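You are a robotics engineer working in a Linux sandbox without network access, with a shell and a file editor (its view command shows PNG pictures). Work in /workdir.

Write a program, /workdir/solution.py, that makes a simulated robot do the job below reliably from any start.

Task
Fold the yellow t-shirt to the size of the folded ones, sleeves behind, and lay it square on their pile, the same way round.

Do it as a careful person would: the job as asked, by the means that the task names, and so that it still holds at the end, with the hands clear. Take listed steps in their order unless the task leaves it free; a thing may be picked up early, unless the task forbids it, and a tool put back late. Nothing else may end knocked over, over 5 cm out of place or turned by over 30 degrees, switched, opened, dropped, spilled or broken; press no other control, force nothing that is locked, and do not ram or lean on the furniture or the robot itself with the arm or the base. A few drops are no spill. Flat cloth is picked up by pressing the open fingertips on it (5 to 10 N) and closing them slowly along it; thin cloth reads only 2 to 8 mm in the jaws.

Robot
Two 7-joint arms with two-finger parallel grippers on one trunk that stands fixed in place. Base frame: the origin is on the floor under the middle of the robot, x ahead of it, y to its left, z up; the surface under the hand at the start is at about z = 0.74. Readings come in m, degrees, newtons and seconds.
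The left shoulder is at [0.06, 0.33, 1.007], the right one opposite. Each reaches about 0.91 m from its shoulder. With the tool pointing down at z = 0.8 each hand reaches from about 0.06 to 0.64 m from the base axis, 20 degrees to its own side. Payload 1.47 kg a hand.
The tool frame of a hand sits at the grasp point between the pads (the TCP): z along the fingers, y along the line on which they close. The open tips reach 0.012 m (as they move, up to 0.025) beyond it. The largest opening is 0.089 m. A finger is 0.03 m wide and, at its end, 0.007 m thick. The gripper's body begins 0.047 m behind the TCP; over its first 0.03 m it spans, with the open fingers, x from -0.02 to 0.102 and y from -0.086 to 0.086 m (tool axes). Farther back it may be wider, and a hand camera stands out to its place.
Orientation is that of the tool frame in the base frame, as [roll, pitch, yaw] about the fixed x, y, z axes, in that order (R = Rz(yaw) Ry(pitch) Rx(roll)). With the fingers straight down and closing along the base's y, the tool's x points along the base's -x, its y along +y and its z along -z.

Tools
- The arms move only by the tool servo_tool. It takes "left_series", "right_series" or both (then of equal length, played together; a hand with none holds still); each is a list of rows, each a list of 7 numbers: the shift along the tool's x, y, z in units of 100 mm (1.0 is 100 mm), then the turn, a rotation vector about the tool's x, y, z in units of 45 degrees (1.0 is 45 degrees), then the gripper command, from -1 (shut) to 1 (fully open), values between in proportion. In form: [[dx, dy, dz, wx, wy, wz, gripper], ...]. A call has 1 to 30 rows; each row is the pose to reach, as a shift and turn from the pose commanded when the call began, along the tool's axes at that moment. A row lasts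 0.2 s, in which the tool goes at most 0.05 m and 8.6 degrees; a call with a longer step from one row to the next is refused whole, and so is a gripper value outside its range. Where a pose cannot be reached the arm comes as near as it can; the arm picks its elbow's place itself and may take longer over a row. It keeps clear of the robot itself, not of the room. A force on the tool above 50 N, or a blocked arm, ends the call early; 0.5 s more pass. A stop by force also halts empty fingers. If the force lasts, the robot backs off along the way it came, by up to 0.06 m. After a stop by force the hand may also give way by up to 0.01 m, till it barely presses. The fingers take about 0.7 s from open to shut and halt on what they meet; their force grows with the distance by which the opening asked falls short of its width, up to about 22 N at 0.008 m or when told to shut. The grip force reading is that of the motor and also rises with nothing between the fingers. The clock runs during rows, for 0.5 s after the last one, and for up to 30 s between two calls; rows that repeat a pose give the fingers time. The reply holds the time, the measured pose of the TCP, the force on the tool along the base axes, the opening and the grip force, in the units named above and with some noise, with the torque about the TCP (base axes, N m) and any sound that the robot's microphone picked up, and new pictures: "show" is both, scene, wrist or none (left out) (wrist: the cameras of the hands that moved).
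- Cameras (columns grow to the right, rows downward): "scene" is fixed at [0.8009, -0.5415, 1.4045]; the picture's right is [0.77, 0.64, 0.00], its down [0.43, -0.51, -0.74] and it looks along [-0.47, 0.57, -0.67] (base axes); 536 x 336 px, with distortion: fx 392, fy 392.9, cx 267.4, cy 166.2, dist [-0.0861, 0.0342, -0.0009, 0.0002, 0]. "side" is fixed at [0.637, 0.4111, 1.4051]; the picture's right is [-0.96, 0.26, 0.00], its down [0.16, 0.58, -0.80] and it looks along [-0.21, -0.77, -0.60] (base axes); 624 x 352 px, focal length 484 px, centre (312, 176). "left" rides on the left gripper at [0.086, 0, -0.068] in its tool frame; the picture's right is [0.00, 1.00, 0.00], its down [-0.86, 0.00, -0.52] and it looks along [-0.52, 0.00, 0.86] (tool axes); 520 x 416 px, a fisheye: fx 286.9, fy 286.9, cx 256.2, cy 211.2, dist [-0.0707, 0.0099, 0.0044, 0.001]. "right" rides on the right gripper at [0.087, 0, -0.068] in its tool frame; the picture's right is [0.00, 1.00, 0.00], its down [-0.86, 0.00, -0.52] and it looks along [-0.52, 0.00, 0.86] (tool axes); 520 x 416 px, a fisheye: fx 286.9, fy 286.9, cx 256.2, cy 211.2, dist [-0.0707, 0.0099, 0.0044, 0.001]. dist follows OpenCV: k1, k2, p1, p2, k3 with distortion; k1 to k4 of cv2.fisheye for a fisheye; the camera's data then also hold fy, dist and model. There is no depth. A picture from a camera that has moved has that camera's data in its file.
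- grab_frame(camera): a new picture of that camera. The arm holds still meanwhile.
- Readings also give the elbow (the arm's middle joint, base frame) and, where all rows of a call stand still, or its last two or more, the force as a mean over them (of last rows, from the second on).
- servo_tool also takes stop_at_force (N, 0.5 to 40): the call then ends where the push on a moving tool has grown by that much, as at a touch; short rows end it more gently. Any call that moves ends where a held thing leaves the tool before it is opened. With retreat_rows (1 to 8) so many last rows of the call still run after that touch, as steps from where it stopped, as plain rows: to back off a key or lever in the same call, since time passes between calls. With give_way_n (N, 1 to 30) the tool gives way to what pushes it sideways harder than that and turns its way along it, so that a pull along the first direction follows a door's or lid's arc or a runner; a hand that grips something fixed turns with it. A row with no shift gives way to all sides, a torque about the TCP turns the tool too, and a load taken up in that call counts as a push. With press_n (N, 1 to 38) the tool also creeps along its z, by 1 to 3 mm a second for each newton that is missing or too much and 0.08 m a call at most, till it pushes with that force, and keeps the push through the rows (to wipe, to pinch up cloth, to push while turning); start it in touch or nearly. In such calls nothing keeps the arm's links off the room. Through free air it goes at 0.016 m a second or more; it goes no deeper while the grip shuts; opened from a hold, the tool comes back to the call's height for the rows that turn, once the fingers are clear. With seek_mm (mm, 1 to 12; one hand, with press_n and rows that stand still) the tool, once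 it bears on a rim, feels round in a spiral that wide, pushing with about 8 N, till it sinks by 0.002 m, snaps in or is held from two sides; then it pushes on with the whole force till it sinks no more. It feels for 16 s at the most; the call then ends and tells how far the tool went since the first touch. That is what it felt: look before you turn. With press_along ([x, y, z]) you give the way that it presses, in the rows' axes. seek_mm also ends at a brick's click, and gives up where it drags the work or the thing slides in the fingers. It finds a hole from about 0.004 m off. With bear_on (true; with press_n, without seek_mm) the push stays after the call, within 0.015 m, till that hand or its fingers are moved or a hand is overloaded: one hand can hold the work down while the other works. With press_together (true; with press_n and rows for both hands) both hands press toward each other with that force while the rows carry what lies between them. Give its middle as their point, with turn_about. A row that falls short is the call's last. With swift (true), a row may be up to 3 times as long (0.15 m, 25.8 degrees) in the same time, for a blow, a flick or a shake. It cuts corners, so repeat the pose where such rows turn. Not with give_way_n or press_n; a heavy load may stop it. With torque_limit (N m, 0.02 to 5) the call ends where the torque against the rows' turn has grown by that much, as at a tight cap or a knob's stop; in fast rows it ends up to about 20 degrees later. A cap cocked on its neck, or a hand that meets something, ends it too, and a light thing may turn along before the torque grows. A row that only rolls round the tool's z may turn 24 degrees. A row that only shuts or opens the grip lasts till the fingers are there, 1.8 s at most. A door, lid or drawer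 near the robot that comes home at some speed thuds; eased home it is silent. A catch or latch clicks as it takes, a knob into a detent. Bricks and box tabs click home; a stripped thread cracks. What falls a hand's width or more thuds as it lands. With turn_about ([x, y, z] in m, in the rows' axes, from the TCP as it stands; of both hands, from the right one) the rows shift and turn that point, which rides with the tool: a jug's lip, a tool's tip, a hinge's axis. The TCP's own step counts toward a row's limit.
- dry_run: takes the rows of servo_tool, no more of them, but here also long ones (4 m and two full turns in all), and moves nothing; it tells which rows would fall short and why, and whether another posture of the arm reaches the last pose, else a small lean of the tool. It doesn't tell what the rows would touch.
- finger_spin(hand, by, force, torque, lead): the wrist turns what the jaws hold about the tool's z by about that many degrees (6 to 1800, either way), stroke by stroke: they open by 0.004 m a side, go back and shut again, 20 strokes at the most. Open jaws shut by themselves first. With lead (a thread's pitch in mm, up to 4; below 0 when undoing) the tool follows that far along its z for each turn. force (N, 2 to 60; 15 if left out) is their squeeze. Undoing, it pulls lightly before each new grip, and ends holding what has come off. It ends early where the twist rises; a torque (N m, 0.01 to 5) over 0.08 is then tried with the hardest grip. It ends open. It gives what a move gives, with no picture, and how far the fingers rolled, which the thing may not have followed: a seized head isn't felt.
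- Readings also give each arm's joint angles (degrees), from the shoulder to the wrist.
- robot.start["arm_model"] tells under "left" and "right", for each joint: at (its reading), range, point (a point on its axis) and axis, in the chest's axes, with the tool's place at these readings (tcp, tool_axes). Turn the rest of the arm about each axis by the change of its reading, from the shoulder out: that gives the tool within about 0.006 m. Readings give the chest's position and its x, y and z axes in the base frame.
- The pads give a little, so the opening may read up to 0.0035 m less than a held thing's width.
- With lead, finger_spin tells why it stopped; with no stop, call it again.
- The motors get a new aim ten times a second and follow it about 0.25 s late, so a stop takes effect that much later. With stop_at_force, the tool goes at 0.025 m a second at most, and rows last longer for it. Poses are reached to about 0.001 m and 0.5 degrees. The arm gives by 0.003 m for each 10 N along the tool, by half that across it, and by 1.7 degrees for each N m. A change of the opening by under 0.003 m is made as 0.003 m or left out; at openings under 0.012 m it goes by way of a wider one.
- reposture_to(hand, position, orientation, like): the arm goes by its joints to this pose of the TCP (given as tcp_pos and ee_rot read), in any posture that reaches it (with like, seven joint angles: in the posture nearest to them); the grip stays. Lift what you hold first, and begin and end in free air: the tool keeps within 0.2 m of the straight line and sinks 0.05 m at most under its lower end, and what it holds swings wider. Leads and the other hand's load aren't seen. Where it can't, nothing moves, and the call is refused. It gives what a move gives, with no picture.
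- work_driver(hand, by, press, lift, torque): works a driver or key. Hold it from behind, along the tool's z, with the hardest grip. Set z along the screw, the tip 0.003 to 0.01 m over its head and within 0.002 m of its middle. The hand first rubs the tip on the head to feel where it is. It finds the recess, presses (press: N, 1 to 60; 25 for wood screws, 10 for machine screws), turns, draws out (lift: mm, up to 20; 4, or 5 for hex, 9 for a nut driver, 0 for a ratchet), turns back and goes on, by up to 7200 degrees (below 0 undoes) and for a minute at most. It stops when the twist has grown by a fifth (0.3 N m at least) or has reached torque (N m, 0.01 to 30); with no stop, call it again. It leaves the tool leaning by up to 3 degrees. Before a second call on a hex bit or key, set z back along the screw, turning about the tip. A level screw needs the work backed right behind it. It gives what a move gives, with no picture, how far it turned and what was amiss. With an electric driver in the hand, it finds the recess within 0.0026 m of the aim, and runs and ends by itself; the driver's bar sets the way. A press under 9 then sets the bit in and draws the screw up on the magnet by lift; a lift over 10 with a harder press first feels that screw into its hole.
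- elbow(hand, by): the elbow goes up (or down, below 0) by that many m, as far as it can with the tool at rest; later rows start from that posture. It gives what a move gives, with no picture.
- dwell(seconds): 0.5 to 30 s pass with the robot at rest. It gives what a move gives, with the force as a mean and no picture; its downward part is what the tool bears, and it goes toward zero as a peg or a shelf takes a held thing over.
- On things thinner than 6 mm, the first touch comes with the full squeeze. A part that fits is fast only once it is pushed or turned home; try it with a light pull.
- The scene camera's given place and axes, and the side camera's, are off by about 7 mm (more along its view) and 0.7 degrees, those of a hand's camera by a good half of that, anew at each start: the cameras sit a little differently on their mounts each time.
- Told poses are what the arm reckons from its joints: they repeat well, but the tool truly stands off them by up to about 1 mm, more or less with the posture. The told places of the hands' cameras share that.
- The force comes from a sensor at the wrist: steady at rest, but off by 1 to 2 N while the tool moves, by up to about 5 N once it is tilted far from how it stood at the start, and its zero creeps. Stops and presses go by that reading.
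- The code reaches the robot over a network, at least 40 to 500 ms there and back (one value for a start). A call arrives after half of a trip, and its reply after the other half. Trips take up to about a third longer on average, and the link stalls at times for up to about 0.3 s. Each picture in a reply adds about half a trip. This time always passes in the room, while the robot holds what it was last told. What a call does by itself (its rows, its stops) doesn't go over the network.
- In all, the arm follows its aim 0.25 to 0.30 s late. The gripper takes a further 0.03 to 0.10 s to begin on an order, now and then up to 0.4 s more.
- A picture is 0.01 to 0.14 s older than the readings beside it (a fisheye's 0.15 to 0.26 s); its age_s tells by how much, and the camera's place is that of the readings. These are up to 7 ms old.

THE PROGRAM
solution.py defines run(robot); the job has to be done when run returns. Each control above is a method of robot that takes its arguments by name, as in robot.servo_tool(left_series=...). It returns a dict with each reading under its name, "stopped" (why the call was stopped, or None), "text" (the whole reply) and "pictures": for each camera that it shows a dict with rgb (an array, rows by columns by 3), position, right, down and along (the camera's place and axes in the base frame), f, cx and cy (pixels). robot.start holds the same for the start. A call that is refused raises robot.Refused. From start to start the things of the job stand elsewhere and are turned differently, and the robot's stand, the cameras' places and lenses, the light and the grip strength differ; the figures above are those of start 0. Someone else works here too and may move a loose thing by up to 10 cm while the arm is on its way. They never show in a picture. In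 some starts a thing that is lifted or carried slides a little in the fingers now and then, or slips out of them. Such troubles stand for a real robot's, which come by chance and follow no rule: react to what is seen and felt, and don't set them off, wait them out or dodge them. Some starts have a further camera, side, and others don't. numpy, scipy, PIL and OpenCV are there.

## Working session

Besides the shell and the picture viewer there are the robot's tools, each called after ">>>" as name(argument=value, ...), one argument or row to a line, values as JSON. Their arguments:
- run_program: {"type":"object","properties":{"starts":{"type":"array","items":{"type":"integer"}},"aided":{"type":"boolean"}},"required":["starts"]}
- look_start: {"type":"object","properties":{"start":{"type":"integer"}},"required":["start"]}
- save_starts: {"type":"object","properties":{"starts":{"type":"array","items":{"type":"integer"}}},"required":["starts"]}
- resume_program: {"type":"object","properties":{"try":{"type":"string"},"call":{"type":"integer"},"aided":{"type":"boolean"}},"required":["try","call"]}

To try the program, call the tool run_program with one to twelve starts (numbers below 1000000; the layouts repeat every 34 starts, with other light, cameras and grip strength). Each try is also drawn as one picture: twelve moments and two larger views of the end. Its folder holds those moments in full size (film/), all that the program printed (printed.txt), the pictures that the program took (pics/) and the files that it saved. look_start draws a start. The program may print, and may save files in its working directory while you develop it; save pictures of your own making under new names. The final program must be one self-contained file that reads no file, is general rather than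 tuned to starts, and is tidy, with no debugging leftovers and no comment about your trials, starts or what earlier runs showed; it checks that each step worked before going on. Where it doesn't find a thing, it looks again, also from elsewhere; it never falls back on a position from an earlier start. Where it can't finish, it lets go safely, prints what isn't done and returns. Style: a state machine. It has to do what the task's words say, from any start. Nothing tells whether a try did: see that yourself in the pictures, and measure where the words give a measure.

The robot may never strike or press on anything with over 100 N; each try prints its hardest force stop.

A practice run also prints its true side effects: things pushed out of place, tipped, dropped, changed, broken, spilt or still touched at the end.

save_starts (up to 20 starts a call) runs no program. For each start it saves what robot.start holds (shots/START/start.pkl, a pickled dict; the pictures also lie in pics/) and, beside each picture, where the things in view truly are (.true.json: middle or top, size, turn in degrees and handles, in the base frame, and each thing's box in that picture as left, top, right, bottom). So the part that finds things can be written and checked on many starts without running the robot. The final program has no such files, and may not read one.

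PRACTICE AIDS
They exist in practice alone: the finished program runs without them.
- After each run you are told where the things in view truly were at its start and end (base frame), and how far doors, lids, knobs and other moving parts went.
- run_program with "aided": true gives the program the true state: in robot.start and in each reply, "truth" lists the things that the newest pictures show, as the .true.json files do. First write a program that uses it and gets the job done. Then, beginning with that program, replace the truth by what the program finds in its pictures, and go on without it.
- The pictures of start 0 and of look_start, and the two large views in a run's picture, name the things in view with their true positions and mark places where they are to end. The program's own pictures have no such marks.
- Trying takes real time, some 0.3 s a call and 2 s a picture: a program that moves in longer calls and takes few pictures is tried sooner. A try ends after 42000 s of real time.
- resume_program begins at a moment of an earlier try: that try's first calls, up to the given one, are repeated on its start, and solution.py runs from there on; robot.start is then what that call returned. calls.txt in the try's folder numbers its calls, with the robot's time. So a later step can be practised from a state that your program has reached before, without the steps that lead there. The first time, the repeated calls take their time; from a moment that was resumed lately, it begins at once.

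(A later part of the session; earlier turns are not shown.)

```bash
cd /workdir; sed -n 298,565p job.py
```

```text
        log("ATTEMPT", self.attempt, reason)
        print(f"Attempt {self.attempt}: {reason}.")
        self.attempt += 1
        return self.attempt <= ATTEMPTS

    # -- choosing places and grips

    def place_for(self, outline, angles, nearest, drawback, length=np.inf):
        """The frame in which cloth of that outline has room on the table with the least drawback, that length of it no nearer to the robot
        than `nearest`. Turned towards the robot, it is drawn nearer as far as the hands need to reach the corners at its origin."""
        rim, rated = np.vstack([along_outline(outline * [1, share], 0.02) for share in (1, 0.4)]), []
        for angle, y in itertools.product(angles, np.arange(-0.5, 0.3, 0.01)):
            frame = Frame((nearest - Frame((0, 0), angle).place(rim[rim[:, 0] < length])[:, 0].min(), y), angle)
            arms = [frame.place([0.03, -SIDE[h] * 0.075]) - SHOULDER[h][:2] for h in HANDS]
            beyond_reach = max(np.linalg.norm(arm) - 0.73 - 0.055 * (unit(arm) @ frame.v) ** 2 for arm in arms)
            drawn = max(0.0, 1.15 * beyond_reach) if frame.u[0] < -0.8 else 0.0
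            frame = Frame(frame.origin - [drawn, 0], angle)
            room = min(self.table.room(frame.place(rim)), self.pile.outside(frame.place(rim), self.pile_size).min() + 0.012)
            overhang = max(0.0, self.table.edge + 0.015 - nearest + drawn)
            rated.append((100 * max(0.0, 0.1 - room) ** 2 + 50 * max(0.0, 0.055 - room) + 100 * overhang ** 2 + drawback(frame), frame))
        return min(rated, key=lambda r: r[0])[1]

    def place_to_spread(self, width):
        """Where the shirt can be laid down from two holds that far apart."""
        side = width / 2 + 0.025
        outline = np.array([[0, side], [0.1, side], [0.3, 0.15], [0.45, 0.13], [0.45, -0.13], [0.3, -0.15], [0.1, -side], [0, -side]])
        return self.place_for(outline, [0], max(self.table.edge + 0.045, 0.29), lambda frame: abs(frame.origin[1]))

    def place_to_draw_out(self, hand):
        """Where the shirt can be drawn out to its full length from one hold."""
        def drawback(frame):
            end = frame.place([0.5, 0])
            return abs(frame.place([0.25, 0])[1]) + max(0.0, end[0] - 0.65) + 3 * max(0.0, np.linalg.norm(end - SHOULDER[hand][:2]) - 0.72)

        outline = np.array([[0, 0.07], [0.5, 0.09], [0.5, -0.09], [0, -0.07]])
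        return self.place_for(outline, range(-75, 1, 15), max(self.table.edge + 0.045, 0.33), drawback)

    def place_to_turn(self):
        """Where the hem can be laid down so that either hand reaches either of its corners."""
        def drawback(frame):
            reach = np.linalg.norm(frame.place([0.2, 0.15]) - SHOULDER["left"][:2])
            return abs(frame.origin[1]) + 0.004 * abs(frame.angle + 90 - 100 * frame.origin[1]) + 4 * max(0.0, reach - 0.85)

        outline = np.array([[-0.02, 0.16], [0.36, 0.17], [0.36, -0.17], [-0.02, -0.16]])
        return self.place_for(outline, range(-105, -84, 5), max(self.table.edge + 0.025, 0.31), drawback, 0.04)

    def place_to_fold(self):
        """Where the shirt can lie flat with its collar towards the robot, with room for a hand beside each corner of the hem.
        A little to the right, the arms pass each other best when they fold a side together."""
        outline = np.vstack([[[0.0, 0.185], [0.05, 0.185], [0.1, HALF_BODY]], SHIRT[1:-1], [[0.1, -HALF_BODY], [0.05, -0.185], [0.0, -0.185]]])
        return self.place_for(outline, range(165, 205, 5), max(self.table.edge + 0.035, 0.3),
                              lambda frame: abs(frame.place([0.15, 0])[1] + 0.12) + 0.005 * abs(frame.angle - 180))

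    def meets_pile(self, pose):
        centres, radii = hand_balls(pose)
        gaps = np.hypot(self.pile.outside(centres[:, :2], self.pile_size), np.maximum(centres[:, 2] - self.pile_height, 0))
        return np.any(gaps < radii + 0.008)

    def can(self, pinches, ways):
        """Whether the hands can make these pinches and then follow these ways, clear of the pile and of each other."""
        return (all(pose and not self.meets_pile(pose) for way in ways.values() for pose in way)
                and (len(ways) == 1 or min(map(hand_gap, *ways.values())) > 0.005) and self.hands.can(pinches, ways))

    def pinches(self, hand, grips, splay=(0.0, 0.0)):
        """The ways for that hand to take one of these grips, each with its drawback; things close by count as one.
        No finger comes down beside the table, where it would catch on the edge."""
        def crowding(centres, radii):
            return 4000 * max(0.0, 0.04 - self.table.room(centres[:, :2], radii))

        for grip in grips:
            grip.keep_beyond(self.table.edge + 0.01)
        return [(drawback + crowding(*hand_balls(pose)), grip, pose)
                for grip in grips for drawback, pose in grip.poses(hand, splay) if not self.meets_pile(pose)]

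    def singles(self, grips):
        """The ways for one hand to take one of these grips, each with its drawback."""
        return [(drawback + 100 * np.linalg.norm(pose.p - SHOULDER[h]), {h: (grip, pose)})
                for h in HANDS for drawback, grip, pose in self.pinches(h, grips)]

    def pairs(self, grips, splays=(0,)):
        """The ways for both hands to take their grips together, each with its drawback.
        The wrists lean apart by the least of these angles that leaves room between the hands."""
        line, found = unit(grips["left"][0].spot - grips["right"][0].spot), {}
        for splay in splays:
            for pair in itertools.product(*(self.pinches(h, grips[h], -SIDE[h] * splay * line) for h in HANDS)):
                drawbacks, taken, poses = zip(*pair)
                if hand_gap(*poses) > 0.012:
                    cameras_between = sum(SIDE[h] * direction(pose.yaw) @ line > 0.5 for h, pose in zip(HANDS, poses))
                    found.setdefault((*taken, *(round(pose.yaw) for pose in poses)),
                                     (sum(drawbacks) + 2 * splay + 40 * cameras_between ** 2, dict(zip(HANDS, zip(taken, poses)))))
        return list(found.values())

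    # -- moving the cloth

    def take_up(self, pinches):
        """Pinches the shirt in order to lift it; what is known of the way it was laid then no longer holds."""
        self.hands.pinch(pinches, self.cloth)
        self.lays.append(None)
        self.front_up, self.hem, self.holds = None, None, []

    def hang_and_lay(self, name, grips, across, place_for, travels, drag=0.0):
        """Takes the shirt up with both hands, draws it taut and lays it down so that it trails along `u` from the origin of the frame
        that `place_for` gives for its width. `across` gives for each hand the way towards the other one in the cloth."""
        hands, front_up = self.hands, self.front_up
        span = grips["left"][0].spot - grips["right"][0].spot
        gap = max(0.2, np.linalg.norm(span) - 0.02)
        wide = max(gap + 0.04, 0.3)
        place = place_for(wide)
        line = place.v if place.u[0] > -0.8 else -place.v
        turns_over = (normal(self.cloth.centre - grips["left"][0].spot) @ span) * (place.v @ line) < 0

        def hold(yaws, u, height, gap):
            return {h: reaching(h, at(place.place([u, 0]) + SIDE[h] * line * gap / 2, TABLE + height), yaws[h]) for h in HANDS}

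        def laying(yaws, travel, gap):
            slope = [(share * travel, share * (travel - drag) + 0.01) for share in (0.8, 0.4)]
            return [hold(yaws, u, height, gap) for u, height in ((travel, HANG), *slope, (0.015, 0.025), (0.0, 0.012))]

        options = []
        for drawback, pinches in self.pairs(grips):
            yaws = {h: pose.yaw + wrap(heading(-SIDE[h] * line) - heading(across[h])) for h, (_, pose) in pinches.items()}
            drawback += sum(twist(h, place.origin + SIDE[h] * line * 0.15, yaws[h]) for h in HANDS)
            options += [(drawback + 300 * (travels[0] - travel), travel, pinches, yaws) for travel in travels]
        for _, travel, pinches, yaws in sorted(options, key=lambda option: option[0])[:30]:
            raised = {h: reaching(h, at(grip.spot, TABLE + 0.2), pose.yaw, pose.lean) for h, (grip, pose) in pinches.items()}
            ways = joined(raised, hold(yaws, travel, HANG, gap), *laying(yaws, travel, wide))
            if self.can(pinches, {h: way + leaving(h, way[-1], -place.u, 0.03)[2:] for h, way in ways.items()}):
                break
        else:
            raise OutOfReach("the arms cannot take the shirt up by these corners")
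        log("lay", name, place.origin.round(3), place.angle, travel, {h: round(yaws[h]) for h in HANDS})
        self.take_up(pinches)
        self.shirt_at = place.place([0.2, 0])
        hands.go(joined(raised, hold(yaws, travel, HANG, gap)))
        wider = (hold(yaws, travel, HANG, g) for g in np.arange(gap + 0.02, 0.56, 0.02))
        wider = list(itertools.takewhile(lambda station: all(station.values()), wider))
        if wider:
            hands.move(joined(*wider), 0.021, stop_at_force=2.0, show="both")
        hands.expect_hold(HANDS)
        gap = np.linalg.norm(hands.pose["left"].tip - hands.pose["right"].tip) - 0.008
        log("taut", name, round(gap + 0.008, 3))
        place = place_for(gap)
        self.shirt_at = place.place([0.2, 0])
        hands.go(joined(*laying(yaws, travel, gap)), 0.04)
        self.lays[-1], self.holds, self.mishaps = name, [hands.pose[h].tip[:2] for h in HANDS], 0
        self.front_up = None if name == "corners" else front_up != turns_over
        hands.let_go({h: SIDE[h] * line if pinches[h][0].inward @ across[h] > 0.8 else -place.u for h in HANDS}, 0.03)

    def lay_by_corners(self, name, corners, travels):
        """Lays the shirt down towards the robot from two jutting corners, the left hand's first."""
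        self.hang_and_lay(name, {h: [corner_grip(*corner)] for h, corner in zip(HANDS, corners)},
                          {h: corner[1] for h, corner in zip(HANDS, corners)}, self.place_to_spread, travels, drag=0.05)

    def lay_from_hem(self, name, side, place, travels):
        """Lays the shirt down from the corners of its hem, the left hand on that side of it."""
        grips = {h: end_grips(self.cloth, self.hem, side * SIDE[h], 0.012, 0.026, (0, 25, 50), tilt=4) for h in HANDS}
        self.hang_and_lay(name, grips, {h: -side * SIDE[h] * self.hem.v for h in HANDS},
                          lambda _: Frame(place.place([0.035, 0]), place.angle), travels)

    def left_side(self):
        """The side of the shirt for the left hand, and whether it ends face down that way; it does not where that would cross the arms."""
        side = 1 if self.front_up else -1
        return (side, True) if side * self.hem.v[1] > -0.3 else (-side, False)

    def arc(self, hand, grip, pose, crease, drop, lean):
        """The way of a pinch in an arc over a crease (a frame on it, with `u` the way of the fold).
        It ends low, mirrored and leaning back towards the crease."""
        way, radius = crease.u, max(0.02, -crease.local(grip.spot)[0])
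        turn = 2 * wrap(crease.angle - heading(grip.inward))
        poses = []
        for angle in np.linspace(0, np.pi, 9)[1:]:
            share = (1 - np.cos(angle)) / 2
            height = drop * angle / np.pi + 0.75 * radius * abs(np.sin(angle)) ** 0.8
            tilt = pose.lean - way * share * (pose.lean @ way + lean)
            poses.append(reaching(hand, at(grip.spot + way * 2 * radius * share, TABLE + height), pose.yaw + turn * share, tilt))
        return poses

    def fold(self, choices, crease, drop):
        """Folds over the crease with the best of these choices of pinches, each with its drawback; false if the arms can follow none.
        After two mishaps in a row, only one hand folds."""
        hands, options = self.hands, []
        for (drawback, pinches), lean in itertools.product(choices, (22, 0)):
            arcs = {h: self.arc(h, grip, pose, crease, drop, lean) for h, (grip, pose) in pinches.items()}
            twists = [twist(h, pose.p, pose.yaw) if pose else np.inf for h, arc in arcs.items() for pose in arc]
            if max(twists) < 45 and (len(pinches) == 1 or self.mishaps < 2):
                options.append((drawback + max(twists) + 2 * (22 - lean), pinches, arcs))
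        for _, pinches, arcs in sorted(options, key=lambda option: option[0]):
            if self.can(pinches, {h: arc + leaving(h, arc[-1], crease.u, 0.025)[2:] for h, arc in arcs.items()}):
                break
        else:
            return False
        log("fold", "/".join(str(round(-arc[-1].lean @ crease.u)) for arc in arcs.values()), "".join(h[0] for h in pinches), *(self.body.local(g.spot).round(2)[0] for g, _ in pinches.values()))
        self.take_up(pinches)
        hands.go(arcs, 0.04)
        self.mishaps = 0
        hands.let_go(dict.fromkeys(pinches, crease.u), 0.025)
        if len(pinches) == 2:
            hands.park()
        return True

    def put_on_pile(self, choices, fold, length):
        """Lifts the packet by its fold, lets it down beyond the pile's collar end and draws it back over the pile.
        Where the hands do not reach that far, they swing it out. They aim a little to the right, as the flap that lies inside swells."""
        hands, pile, top = self.hands, Frame(self.pile.place([0, -0.004]), self.pile.angle - 2), self.pile_height
        end, beyond = 0.021 - self.pile_size[0] / 2, self.pile_size[0] / 2 + 0.035

        def hold(u, height):
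            offsets = {h: -fold.local(grip.spot)[1] for h, (grip, _) in pinches.items()}
            return {h: reaching(h, at(pile.place([u, offsets[h]]), top + height), pose.yaw + wrap(pile.angle - fold.angle - 180),
                                lean * pile.u - 180 * offsets[h] * pile.v) for h, (_, pose) in pinches.items()}

        def swung(back, height):
            return {h: reaching(h, at(pose.tip[:2] - pile.u * back, top + height), pose.yaw, pose.lean * (1 - 2.6 * back))
                    for h, pose in hold(far, length).items()}

        for (_, pinches), lean in itertools.product(sorted(choices, key=lambda choice: choice[0])[:8], (25, 5)):
            far = next((u for u in np.arange(beyond, -0.07, -0.005) if all(hold(u, length).values())), None)
            if far is None:
                continue
            lift = [{h: reaching(h, at(grip.spot + grip.inward * u, z), pose.yaw, pose.lean) for h, (grip, pose) in pinches.items()}
                    for u, z in ((0.005, TABLE + 0.04), (0.05, TABLE + 0.13), (0.1, top + length + 0.02))] + [hold(far, length)]
            swing = far < beyond - 0.045
            if swing:
                strokes = [(0.07, length), (0.14, length), (0.07, length), (0.0, length - 0.01), (0.005, 0.12),
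                           (min(0.03, (far - end) / 4), max(0.055, 0.55 * (far - end)))]
                down = [swung(*stroke) for stroke in strokes]
            else:
                down = [hold(far, length - 0.03), hold((far + end) / 2, length / 2 - 0.015)]
            taut = min(end, far - S["back"])
            back = [hold(taut + 0.025, 0.037), hold(taut, 0.026)]
            if self.can(pinches, {h: way + leaving(h, way[-1], -pile.u, 0.04)[2:] for h, way in joined(*lift, *down, *back).items()}):
                break
        else:
            raise OutOfReach("the arms cannot carry the packet to the pile")
        log("carry", round(far, 3), swing, lean)
        self.take_up(pinches)
        hands.go(joined(*lift), 0.035, hold=2, show="both")
        hands.expect_hold(HANDS)
        self.shirt_at, self.pulls = pile.origin, 0
        hands.go(joined(*down, *back), [0.145 if swing else 0.03] * len(down) + [0.03] * len(back), 25, swift=True, show="both")
        hands.let_go(dict.fromkeys(HANDS, -pile.u), 0.04)
        hands.park()

    def drawing_out(self, hand):
        """The way on which one hand lays the hanging shirt down at its full length."""
        place = self.place_to_draw_out(hand)
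        for travel in (0.54, 0.48, 0.42, 0.36, 0.3):
            tips = [at(place.place([u, 0]), TABLE + height) for u, height in ((travel, 0.52), (travel / 2, 0.24), (0.0, 0.015))]
            way = [reaching(hand, tip, middle_yaw(hand, tip)) for tip in tips]
            if all(way):
                break
        return way

    def best_to_draw_out(self, choices):
        """The best of these choices of one pinch from which the shirt can be drawn out."""
        ways = {h: self.drawing_out(h) for h in HANDS}
        for _, pinches in sorted(choices, key=lambda choice: choice[0])[:20]:
            if self.can(pinches, {h: [self.raised(h, pose), *ways[h]] for h, (_, pose) in pinches.items()}):
                return pinches
        raise OutOfReach("the arms cannot take the shirt up")

    def lift_and_draw_out(self, pinches):
        self.take_up(pinches)
        self.hands.go({h: self.raised(h, pose) for h, (_, pose) in pinches.items()})
        self.lower()

    @staticmethod
    def raised(hand, pose):
```

```bash
cd /workdir; cat vision.py
```

```text
from core import *

# ---------------------------------------------------------------- seeing

TABLE = 0.74
GRIPPER_IN_PICTURE = np.array([[0, 416], [0, 325], [70, 300], [108, 232], [160, 232], [182, 300], [170, 348], [342, 348],
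                               [330, 300], [352, 232], [404, 232], [442, 300], [520, 325], [520, 416]], np.int32)
HALF_SHIRT = np.array([[0.0, 0.156], [0.25, 0.156], [0.25, 0.19], [0.335, 0.235], [0.39, 0.135], [0.423, 0.057], [0.432, 0.046],
                       [0.428, 0.0]])
SHIRT = np.vstack([HALF_SHIRT, HALF_SHIRT[-2::-1] * [1, -1]])
SHIRT_LENGTH, HALF_BODY, ARMPIT = 0.432, 0.156, 0.25


def project(picture, points):
    """The columns and rows at which a hand's fisheye camera sees these points."""
    x, y, z = ((points - picture["position"]) @ picture[axis] for axis in ("right", "down", "along"))
    r = np.hypot(x, y) + 1e-9
    angle = np.arctan2(r, z)
    bent = angle * (1 + sum(k * angle ** (2 * i + 2) for i, k in enumerate(picture["dist"]))) / r
    return np.float32(picture["cx"] + picture["f"] * bent * x), np.float32(picture["cy"] + picture["fy"] * bent * y)


def mount_error(picture):
    """How far a hand's camera sits off its told place (right, down, along), from where it sees the open fingertips."""
    sin, cos = np.sin(np.radians(CAMERA_TILT)), np.cos(np.radians(CAMERA_TILT))
    axes = np.array([[0.0, 1.0, 0.0], [-cos, 0.0, -sin], [-sin, 0.0, cos]])
    camera = {**picture, "position": CAMERA_AT, "right": axes[0], "down": axes[1], "along": axes[2]}
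    edges = [((-15, 45.5, -10), (-15, 45.5, 12), (0, -1, 0)), ((-15, 45.5, 12), (15, 45.5, 12), (0, -1, 0)),
             ((15, 47, 12), (15, 51, 12), (1, 0, 0.6)), ((15, 53, 12), (15, 53, -2), (0, 1, 0))]
    rim, out = (np.vstack([part, part * [1, -1, 1]]) / 1000 for part in (
        np.vstack([np.linspace(a, b, 8) for a, b, _ in edges]), np.repeat([e[2] for e in edges], 8, axis=0)))
    shifts = np.mgrid[-0.008:0.008:33j, -0.008:0.008:33j, -0.014:0.014:29j].reshape(3, -1).T
    rim = rim - (shifts @ axes)[:, None]
    light = np.log(picture["rgb"].mean(axis=2, dtype=np.float32) + 30)
    outside, inside = (cv2.remap(light, *project(camera, rim + s * 0.7 * out), cv2.INTER_LINEAR) for s in (1, -1))
    contrast = (outside - inside).mean(axis=1)
    return shifts[np.argmax(contrast)] if contrast.max() > 0.2 else np.zeros(3)


def table_colour(picture):
    """The table's redness and blueness in a picture that it fills for the most part."""
    r, g, b = np.float32(picture["rgb"][20:230, 100:420]).reshape(-1, 3).T + 4
    warm = (r > 1.03 * g) & (g > b)
    return np.median(np.log(r / g)[warm]), np.median((b / g)[warm])


def along_outline(points, gap):
    """Points at even gaps along a closed outline."""
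    ring = np.vstack([points, points[:1]])
    run = np.r_[0, np.cumsum(np.linalg.norm(np.diff(ring, axis=0), axis=1))]
    marks = np.arange(0, run[-1], gap)
    return np.stack([np.interp(marks, run, ring[:, k]) for k in (0, 1)], axis=1)


def disc(cells):
    return cv2.getStructuringElement(cv2.MORPH_ELLIPSE, (cells, cells))


class Frame:
    """An origin on the table with an axis `u` and, to its left, an axis `v`."""

    def __init__(self, origin, angle):
        self.origin, self.angle = np.array(origin, float), float(angle)
        self.u = direction(angle)
        self.v = normal(self.u)

    def place(self, uv):
        return self.origin + np.asarray(uv) @ np.array([self.u, self.v])

    def local(self, xy):
        return (np.asarray(xy) - self.origin) @ np.array([self.u, self.v]).T

    def outside(self, xy, size):
        """How far these places lie outside a rectangle of that size round the origin."""
        return np.linalg.norm(np.maximum(np.abs(self.local(xy)) - size / 2, 0), axis=-1)


class View:
    """A picture laid flat on a level plane as a grid of cells, with colours taken against the table's."""

    def __init__(self, picture, z, centre, half=0.4, cell=0.002):
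        self.low, self.cell, self.z = np.asarray(centre) - half, cell, z
        steps = np.arange(0, 2 * half, cell)
        self.xy = self.low + np.stack(np.meshgrid(steps, steps, indexing="ij"), axis=-1)
        pixels = project(picture, np.dstack([self.xy, np.full(self.xy.shape[:2], z)]))
        usable = cv2.circle(np.zeros(picture["rgb"].shape[:2], np.uint8), (int(picture["cx"]), int(picture["cy"])), 268, 1, -1)
        cv2.fillPoly(usable, [GRIPPER_IN_PICTURE], 0)
        self.seen = cv2.erode(cv2.remap(usable, *pixels, cv2.INTER_NEAREST), disc(5)) > 0
        self.rgb = cv2.remap(np.float32(picture["rgb"]), *pixels, cv2.INTER_LINEAR)
        r, g, b = np.moveaxis(cv2.GaussianBlur(self.rgb, (0, 0), 0.002 / cell) + 4, 2, 0)
        red, blue = picture["table colour"]
        for _ in range(2):
            self.red, self.blue = np.log(r / g) - red, b / g / blue
            wood = self.seen & (np.abs(self.red) < 0.13) & (np.abs(self.blue - 1) < 0.2)
            if wood.sum() > 500:
                red, blue = red + np.median(self.red[wood]), blue * np.median(self.blue[wood])
        self.light = g / np.median(g[wood if wood.sum() > 500 else self.seen])
        self.print_colour = self.seen & (self.red > 0.28)

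    def read(self, layer, xy):
        """The layer's values at these places."""
        cells = np.moveaxis((np.asarray(xy) - self.low) / self.cell, -1, 0)
        return map_coordinates(layer, cells, order=1, mode="nearest")

    def patches(self, colour, least):
        """The patches with at least so many square metres of that colour, each with the print on it, the biggest first."""
        mask = cv2.morphologyEx(np.uint8(colour | self.print_colour), cv2.MORPH_CLOSE, disc(3))
        count, labels = cv2.connectedComponents(cv2.morphologyEx(mask, cv2.MORPH_OPEN, disc(3)))
        areas = np.bincount(labels[colour], minlength=count + 1)[1:] * self.cell ** 2
        return (Patch(self, labels == 1 + k) for k in np.argsort(-areas) if areas[k] > least)

    def yellow(self):
        return self.seen & (self.blue < 0.78) & (np.abs(self.red) < 0.28) & (self.light > 0.3)

    def shirt(self):
        sure = self.yellow()
        if sure.sum() * self.cell ** 2 < 0.006:
            return None
        level = 0.55 + 0.45 * np.median(self.blue[sure])
        return next(self.patches(self.seen & (self.blue < level) & (self.red > -0.2) & (self.light > 0.15), 0.006), None)

    def teal(self):
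        return self.seen & (self.red < -0.3) & (self.blue < 1.5) & (self.light > 0.25)

    def pile_top(self):
        return next((top for top in self.patches(self.teal(), 0.015) if top.shows_print), None)

    def bare(self):
        """The cells that show the bare table."""
        return self.seen & (np.abs(self.red) < 0.13) & (np.abs(self.blue - 1) < 0.2) & (self.light > 0.4)


class Patch:
    """A piece of cloth as seen in a view."""

    def __init__(self, view, mask):
        ring = max(cv2.findContours(np.uint8(mask), cv2.RETR_EXTERNAL, cv2.CHAIN_APPROX_NONE)[0], key=cv2.contourArea)
        self.view, self.mask = view, cv2.drawContours(np.zeros(mask.shape, np.uint8), [ring], 0, 1, -1) > 0
        self.cells = view.xy[self.mask]
        self.centre, self.area = self.cells.mean(axis=0), len(self.cells) * view.cell ** 2
        self.outline = along_outline(view.low + ring[:, 0, ::-1] * view.cell, 0.002)
        self.length = 2 * cv2.minEnclosingCircle(ring)[1] * view.cell
        inner, outer = (cv2.distanceTransform(np.uint8(m), cv2.DIST_L2, 5) for m in (self.mask, ~self.mask))
        self.depth_map = (inner - outer) * view.cell
        self.print_cells = view.xy[self.mask & view.print_colour]
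        self.shows_print = len(self.print_cells) * view.cell ** 2 > 2e-4
        self.cut_off = (cv2.dilate(np.uint8(self.mask), disc(5)) > view.seen).sum() * view.cell > 0.06

    def depth(self, xy):
        """How far these places lie inside the outline."""
        return self.view.read(self.depth_map, xy)

    def near(self, xy, radius):
        return self.cells[np.linalg.norm(self.cells - xy, axis=1) < radius]

    def still_there(self, picture, xy):
        """Whether a new picture shows the cloth round that place as this one does."""
        view = View(picture, self.view.z, xy, 0.2)
        depth, near = self.depth(view.xy), np.linalg.norm(view.xy - xy, axis=2) < 0.06
        changed = (view.bare() & (depth > 0.01)) | (view.yellow() & (depth < -0.01))
        return np.sum(changed & near) <= 0.2 * np.sum((view.bare() | view.yellow()) & near)

    def corners(self):
        """The outline's jutting corners, each as its tip, the way into the cloth and its angle."""
        kernel = np.float32(disc(2 * round(0.035 / self.view.cell) + 1))
        angles = 360 * self.view.read(cv2.filter2D(np.float32(self.mask), -1, kernel / kernel.sum()), self.outline)
        corners = []
        for angle, tip in sorted(zip(angles, self.outline), key=lambda c: c[0]):
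            if angle < 145 and all(np.linalg.norm(tip - c[0]) > 0.05 for c in corners):
                corners.append((tip, unit(self.near(tip, 0.05).mean(axis=0) - tip), angle))
        return corners

    def box(self, frame):
        """The lowest and the highest (u, v) of the cloth in that frame."""
        points = frame.local(self.outline)
        return points.min(axis=0), points.max(axis=0)


def fit_flat_shirt(cloth, edge):
    """The frame (hem's middle, towards the collar) in which the outline of the flat shirt's body best fits the cloth,
    and how much of that outline it then matches. The sleeves may lie as they like, and so may what hangs over the table's edge."""
    rim = along_outline(SHIRT, 0.008)
    rim = rim[(rim[:, 0] < ARMPIT - 0.02) | (np.abs(rim[:, 1]) < 0.13)]
    middle = np.array([0.215, 0.0])

    def frame(p):
        return Frame(p[:2] - direction(p[2]) * middle[0], p[2])

    def misfit(p, soft):
        places = frame(p).place(rim)
        gaps = cloth.depth(places) - np.clip(p[3], -0.002, 0.006)
        gaps = np.where(gaps < 0, np.minimum(0, gaps + np.clip(edge - places[:, 0], 0, 0.04)), gaps)
        return np.mean(gaps ** 2 / (gaps ** 2 + soft ** 2))

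    starts = sorted((np.r_[cloth.centre, a, 0.0] for a in range(-180, 180, 10)), key=lambda p: misfit(p, 0.03))
    fits = []
    for p in starts[:4]:
        for soft in (0.025, 0.008):
            simplex = np.vstack([p, p + np.diag([0.01, 0.01, 4.0, 0.002])])
            p = minimize(misfit, p, args=(soft,), method="Nelder-Mead",
                         options={"initial_simplex": simplex, "xatol": 0.05, "fatol": 1e-4}).x
        fits.append((misfit(p, 0.012), frame(p)))
    error, best = min(fits, key=lambda fit: fit[0])
    return best, 1 - error


def stitching(cloth):
    """For each point of the outline, how clearly a line of stitches runs along inside it; plain cloth gives about 1."""
    view, smooth = cloth.view, gaussian_filter1d(cloth.outline, 5, axis=0, mode="wrap")
    along = np.roll(smooth, -1, axis=0) - np.roll(smooth, 1, axis=0)
    inward = along[:, ::-1] * [-1, 1] / (np.linalg.norm(along, axis=1, keepdims=True) + 1e-9)
    inward *= np.sign(cloth.depth(smooth + 0.01 * inward).mean())
    places = smooth[:, None] + np.arange(0, 0.06, 0.001)[:, None] * inward[:, None]
    shade = gaussian_filter1d(view.read(np.log(view.rgb @ [1, 1, 2] + 8), places), 3, axis=0, mode="wrap")
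    groove = np.minimum(shade[:, :-6], shade[:, 6:]) - shade[:, 3:-3]
    return groove[:, :27].max(axis=1) / max(np.percentile(groove[:, 27:].max(axis=1), 40), 0.004)


def find_hem(cloth):
    """The longest straight, stitched stretch of the outline, as its frame (middle, into the cloth) and its length;
    no frame if there is none longer than a cuff, or only part of an edge that is too long for the hem."""
    outline, stitched = cloth.outline, np.clip(stitching(cloth) / 2 - 0.7, 0, 1)
    bends = cv2.approxPolyDP(np.float32(outline), 0.005, True)[:, 0]
    best = (0.0, None, 0.0)
    for i, j in itertools.permutations([np.linalg.norm(outline - bend, axis=1).argmin() for bend in bends], 2):
        stretch = np.arange(i, j if j > i else j + len(outline)) % len(outline)
        length, frame = np.linalg.norm(outline[j] - outline[i]), Frame((outline[i] + outline[j]) / 2, heading(outline[j] - outline[i]) + 90)
        if 0.15 < length < 0.335 and stitched[stretch].mean() > 0.35 and np.ptp(frame.local(outline[stretch])[:, 0]) < 0.012 + 0.03 * length:
            if cloth.depth(frame.place([[0.025, 0]]))[0] < 0:
                frame = Frame(frame.origin, frame.angle + 180)
            u, v = frame.local(outline).T
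            if np.ptp(v[u < 0.04]) < 0.41:
                best = max(best, (length * (0.1 + stitched[stretch].mean()), frame, length), key=lambda found: found[0])
    return best[1:]


def find_sleeves(cloth, hem, held):
    """The corners that jut out farthest to the right and to the left of the upper body, seen from the hem;
    places that were last held count for less. None if there are no two such corners."""
    corners = [corner for corner in cloth.corners() if hem.local(corner[0])[0] > 0.11]

    def jut(side, tip):
        return side * hem.local(tip)[1] - 0.04 * any(np.linalg.norm(tip - place) < 0.05 for place in held)

    sleeves = [max(corners, key=lambda corner: jut(side, corner[0])) for side in (-1, 1) if corners]
    return sleeves if sleeves and hem.v @ (sleeves[1][0] - sleeves[0][0]) > 0.22 else None


def fit_folded(patch):
    """The frame (middle, towards the collar) and the length and width of a folded shirt that shows its print."""
    towards = heading(patch.centre - patch.print_cells.mean(axis=0))
    frame = Frame(patch.centre, towards)
    for _ in range(3):
        points, (low, high) = frame.local(patch.outline), patch.box(frame)
        sides = points[np.abs(points[:, 0] - (low[0] + high[0]) / 2) < 0.3 * (high[0] - low[0])]
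        slope = np.mean([np.polyfit(*sides[s * sides[:, 1] > 0].T, 1)[0] for s in (1, -1)])
        frame = Frame(patch.centre, frame.angle + np.degrees(np.arctan(slope)))
    low, high = patch.box(frame)
    return Frame(frame.place((low + high) / 2), frame.angle), high - low


def departures(cloth, pile, pile_size):
    """The ways in which the shirt departs from one folded neatly on the pile, each as a share of what is allowed."""
    if not cloth.shows_print:
        return {"its front is not up": np.inf}
    (frame, size), (low, high) = fit_folded(cloth), cloth.box(pile)
    u, v = frame.local(cloth.outline).T
    middle = np.abs(u) < size[0] / 2 - 0.025
    edges = [v[middle & (v > 0)], -v[middle & (v < 0)], -u[(np.abs(v) < size[1] / 2 - 0.025) & (u < 0)]]
    jut = max(outer.max() - np.median(edge) for outer, edge in zip((v, -v, -u), edges))
    beside = [cloth.depth(top.outline) for top in cloth.view.patches(cloth.view.teal() & ~cloth.mask, 2e-4)]
    bare = max((-depths.min() for depths in beside if depths.max() > -0.006), default=0.0)
    return {"it is not of the pile's size": np.abs(size - pile_size).max() / 0.023,
            "it is off the pile's edges": max(np.abs(np.r_[-low, high] - np.tile(pile_size / 2, 2)).max() / 0.023, bare / 0.028),
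            "it is not square on the pile": abs(wrap(frame.angle - pile.angle)) / 8,
            "its collar is off the middle": abs(frame.local(cloth.print_cells)[:, 1].mean()) / 0.022,
            "a part of it sticks out": jut / 0.015}


def find_on_table(pictures):
    """The shirt's middle and the pile's in pictures of the whole table, each None if it is not in view."""
    shirts = [View(picture, TABLE, (0.6, 0.0), 0.8, 0.004).shirt() for picture in pictures]
    tops = [View(picture, TABLE + 0.05, (0.6, 0.0), 0.8, 0.004).pile_top() for picture in pictures]
    return [max(filter(None, patches), key=lambda patch: patch.area).centre if any(patches) else None for patches in (shirts, tops)]


class Table:
    """The table's near edge and the room between the things on it, the shirt and the pile aside."""

    def __init__(self, pictures, pile, pile_size):
        views = [View(picture, TABLE, (0.6, 0.0), 0.8, 0.004) for picture in pictures]
        self.view, x, y = views[0], views[0].xy[:, 0, 0], views[0].xy[0, :, 1]
        free = np.any([view.bare() for view in views], axis=0)
        for shirt in filter(None, (view.shirt() for view in views)):
            free |= shirt.depth_map > -0.02
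        ahead = np.abs(y + 0.1) < 0.25
        seen = np.any([view.seen for view in views], axis=0)
        self.edge = x[(free[:, ahead].sum(axis=1) <= 0.5 * seen[:, ahead].sum(axis=1)) & (x < 0.5)].max()
        free[x < self.edge + 0.015] = True
        free |= pile.outside(self.view.xy, pile_size) < 0.09
        free = cv2.morphologyEx(np.uint8(free), cv2.MORPH_CLOSE, disc(3))
        self.room_map = cv2.distanceTransform(free, cv2.DIST_L2, 5) * self.view.cell

    def room(self, xy, radii=0.0):
        """How far the worst of these places, or of the discs round them, is from anything that stands on the table."""
        return float((self.view.read(self.room_map, xy) - radii).min())
```

```bash
cd /workdir; ls; ls tries 2>/dev/null | tail -15; cat tools/st.sh
```

```text
__pycache__
core.py
dev.py
exp.py
job.py
lib.py
old
pics
runs
shots
solution.py
start0
tools
v
vision.py
r=$1; shift
for n in $@; do echo "== $n: $(grep -E '^STATE' /workdir/runs/${r}_start$n/log.txt | cut -c7- | tr '\n' ' ' | sed 's/assess //g;s/fold_side/fs/g;s/lay_by_//g')"; grep -E '^(TROUBLE|result|packet|TIME|Trace|carry|pull)' /workdir/runs/${r}_start$n/log.txt | sed "s/it is not of the pile's size/sz/;s/it is off the pile's edges/ed/;s/it is not square on the pile/sq/;s/its collar is off the middle/col/;s/a part of it sticks out/jut/;s/np.float64//g;s/[\"'():]//g;s/0\./\./g;s/  */ /g" | cut -c1-170; done
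```

```bash
cd /workdir; bash tools/st.sh 023 304 508 372 474; for n in 304 508; do echo == $n; grep -n -B14 'cannot carry' runs/023_start$n/log.txt | cut -c1-330 | head -40; done
```

```text
== 304: survey spread sleeves hem turn hem fs fs fs fold_hem carry draw_out spread spread hem fs fs fs fold_hem carry draw_out spread spread hem fs fs fs fold_hem carry 
packet [.216 .164] [ .218 -.082] [.435 .082]
TROUBLE carry the arms cannot carry the packet to the pile
packet [.214 .168] [ .227 -.08 ] [.441 .088]
TROUBLE carry the arms cannot carry the packet to the pile
packet [.214 .16 ] [ .221 -.08 ] [.434 .081]
carry -.052 True 5
TIME UP
== 508: survey spread hem turn hem hem recover hem fs fs fs fold_hem carry draw_out draw_out spread hem turn hem hem turn hem fs fs fs fold_hem carry recover fs carry check straighten check straighten check 
TROUBLE lay_by_hem stopped in row 2 right hand the force on the tool changed by as much as was asked; the commanded pose now lies on the rows line, as far along as the to
packet [.216 .168] [ .224 -.08 ] [.44 .089]
TROUBLE carry the arms cannot carry the packet to the pile
TROUBLE carry a hand did not arrive
packet [.214 .176] [ .221 -.098] [.435 .078]
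carry -.041 True 25
result [-.055 -.011] [-.11 -. ] [.182 .197] {sz 2.02, ed 4.79, sq 1.02, col .4, jut 1.1}
pull .115 [-9, -15]
result [-.049 -.011] [-.019 . ] [.234 .202] {sz .57, ed 2.14, sq 1.99, col .57, jut 1.33}
pull .024 [-9, -15]
result [-.054 -.01 ] [-.022 .001] [.263 .2 ] {sz 1.5, ed 2.33, sq .28, col .06, jut 2.47}
== 372: survey spread sleeves hem turn hem fs fs fs fold_hem recover fs fold_hem carry check straighten check 
TROUBLE fold_hem stopped in row 2 right hand the force on the tool changed by as much as was asked; the commanded pose now lies on the rows line, as far along as the tool
packet [.227 .182] [ .226 -.093] [.454 .088]
carry -.046 True 25
result [-.036 -.014] [-.102 .002] [.223 .206] {sz .72, ed 4.45, sq 4.9, col 1.98, jut 2.07}
pull .107 [-9, -15]
result [-.005 -.013] [-.004 .007] [.234 .207] {sz .76, ed np.float32.85, sq .44, col .35, jut .75}
== 474: survey spread hem turn hem fs fs fs fold_hem carry check straighten check 
packet [.218 .168] [ .223 -.084] [.44 .084]
carry -.042 True 25
result [-.023 -.004] [-.023 -.012] [.222 .176] {sz .43, ed 1.01, sq .34, col .48, jut .61}
pull .028 [-9, -15]
result [-.02 -.004] [-.015 -.013] [.225 .173] {sz .6, ed .89, sq .51, col .54, jut .39}
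== 304
129-#86 [221.1|3944] l(0.742,0.121,0.767) w49.9 F(0.7,0.5,0.3) j(3,24,122) r(0.737,-0.007,0.768) w49.9 F(-1.2,-0.9,4.2) j(16,11,120)
130-#87 [222.0|3968] l(0.742,0.121,0.767) w49.9 F(0.2,0.2,3.7) j(3,24,122) r(0.737,-0.007,0.768) w49.9 F(0.0,0.0,2.9) j(16,11,120)
131-#88 [224.1|4043] l(0.719,0.116,0.769) w3.2 F(2.0,-0.1,5.2) j(-1,27,125) r(0.715,-0.002,0.771) w3.5 F(1.2,-0.7,6.1) j(15,12,120)
132-#89 [230.5|4287] l(0.314,0.120,0.787) w3.2 F(0.2,0.3,-2.0) j(156,-89,55) r(0.312,0.004,0.788) w3.5 F(-0.1,-0.3,0.5) j(-72,126,144)
133-#90 [233.1|4328] l(0.277,0.121,0.894) w25.3 F(0.4,0.3,-2.1) j(176,-119,78) r(0.275,0.004,0.897) w24.3 F(0.1,-0.4,0.5) j(22,46,115)
134-#91 [234.7|4334] r(0.271,-0.499,1.131) w89.0 F(-0.1,-0.2,0.2) j(18,-30,31)
135-#92 [236.2|4339] l(0.271,0.500,1.130) w89.0 F(0.5,-0.2,0.0) j(109,-161,-16)
136-STATE carry
137-#93 [238.5|4345] l(0.519,0.598,1.134) w89.0 F(-0.3,0.2,-1.2) j(112,-144,-32)
138-#94 [242.4|4353] l(0.269,0.500,1.130) w89.0 F(0.0,0.1,-0.3) j(-38,-1,1) r(0.271,-0.499,1.131) w89.0 F(0.1,-0.1,0.2) j(18,-30,31)
139-#95 [244.0|4358] l(0.520,0.417,1.136) w89.0 F(0.0,0.6,-1.2) j(-22,9,-14)
140-pile [0.5893 0.5075] 28.9 [0.2271 0.1887] 0.7976
141-#96 [246.1|4363] l(0.345,0.065,1.020) w89.0 F(-0.2,0.2,-1.2) j(-8,45,27)
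142-packet [0.216 0.164] [ 0.218 -0.082] [0.435 0.082]
143:TROUBLE carry: the arms cannot carry the packet to the pile
--
258-#176 [429.0|7390] l(0.736,0.115,0.767) w49.9 F(0.8,0.0,3.4) j(4,24,107) r(0.730,-0.011,0.768) w49.9 F(-0.3,-0.7,4.2) j(16,14,124)
259-#177 [431.1|7464] l(0.713,0.116,0.769) w3.2 F(1.6,-0.4,6.7) j(-1,28,110) r(0.707,-0.005,0.770) w3.5 F(1.8,0.1,6.6) j(15,15,124)
260-#178 [435.8|7602] l(0.303,0.115,0.789) w3.2 F(0.5,-0.5,-1.5) j(9,44,125) r(0.306,-0.007,0.787) w3.2 F(-0.1,-0.1,0.8) j(-59,113,146)
261-#179 [437.6|7645] l(0.264,0.114,0.895) w25.3 F(-0.1,-0.1,-1.9) j(27,32,125) r(0.268,-0.008,0.896) w25.3 F(0.2,-0.7,1.0) j(32,33,132)
262-#180 [439.0|7648] l(0.272,0.500,1.130) w89.0 F(0.2,-0.1,-0.4) j(24,-32,34)
263-#181 [440.6|7653] r(0.270,-0.499,1.130) w89.0 F(0.0,-0.4,0.5) j(34,-35,42)
264-STATE carry
265-#182 [442.3|7659] l(0.520,0.598,1.135) w89.0 F(0.0,-0.1,-1.1) j(75,-83,-10)
266-#183 [445.3|7668] l(0.270,0.500,1.130) w89.0 F(0.0,0.0,-0.1) j(-38,-1,0) r(0.270,-0.500,1.130) w89.0 F(0.2,-0.2,0.4) j(34,-35,42)
267-#184 [446.9|7673] l(0.520,0.418,1.135) w89.0 F(-0.3,0.2,-1.1) j(-22,9,-14)
268-pile [0.5906 0.508 ] 28.9 [0.2264 0.1881] 0.7988
269-#185 [448.9|7679] l(0.344,0.054,1.022) w89.0 F(-0.3,0.0,-0.6) j(-8,46,28)
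270-#186 [451.5|7687] l(0.271,0.499,1.130) w89.0 F(0.0,-0.1,-0.3) j(-38,-1,1) r(0.271,-0.500,1.130) w89.0 F(0.3,-0.2,0.4) j(34,-35,42)
271-packet [0.214 0.168] [ 0.227 -0.08 ] [0.441 0.088]
272:TROUBLE carry: the arms cannot carry the packet to the pile
== 508
154-#103 [225.0|3303] l(0.692,-0.078,0.781) w49.5 F(-0.5,-0.6,-0.1) j(17,30,123) r(0.663,-0.190,0.782) w50.2 F(-0.1,0.0,0.4) j(-6,18,-85)
155-#104 [226.0|3327] l(0.693,-0.079,0.770) w50.2 F(-1.3,0.1,5.1) j(18,30,123) r(0.663,-0.191,0.768) w50.2 F(-1.2,0.1,2.4) j(-6,18,-85)
156-#105 [228.1|3390] l(0.669,-0.078,0.772) w3.6 F(0.8,-1.3,4.7) j(12,33,127) r(0.640,-0.191,0.770) w3.6 F(1.6,-0.4,5.8) j(-7,19,-86)
157-#106 [234.5|3645] l(0.284,0.027,0.787) w3.6 F(-2.1,-1.2,0.1) j(46,13,104) r(0.257,-0.085,0.789) w3.6 F(0.5,0.2,0.8) j(16,32,58)
158-#107 [236.9|3684] l(0.248,0.037,0.895) w24.8 F(-1.9,-0.9,-0.2) j(38,29,99) r(0.222,-0.074,0.895) w24.4 F(0.1,-0.3,0.6) j(59,10,22)
159-#108 [238.8|3689] r(0.268,-0.500,1.128) w88.8 F(-0.3,0.1,-0.1) j(20,-31,33)
160-#109 [240.4|3694] l(0.270,0.500,1.129) w88.4 F(-0.2,-0.1,-0.3) j(22,-32,33)
161-STATE carry
162-#110 [242.8|3700] l(0.517,0.595,1.136) w88.4 F(-1.1,-0.6,0.1) j(73,-84,-12)
163-#111 [246.0|3709] l(0.270,0.500,1.131) w88.4 F(0.1,-0.4,-0.2) j(-38,-1,1) r(0.268,-0.501,1.128) w88.8 F(-0.1,-0.2,-0.2) j(20,-31,32)
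164-#112 [247.6|3715] l(0.517,0.414,1.135) w88.4 F(-1.3,-0.4,-0.1) j(-22,9,-14)
165-pile [0.5875 0.5045] 28.9 [0.2281 0.1887] 0.7985
166-#113 [250.3|3724] l(0.271,0.499,1.130) w88.4 F(-0.4,-0.1,-0.3) j(-38,-1,1) r(0.338,-0.049,1.029) w88.8 F(-0.2,-0.1,0.1) j(45,1,47)
167-packet [0.216 0.168] [ 0.224 -0.08 ] [0.44  0.089]
168:TROUBLE carry: the arms cannot carry the packet to the pile
```

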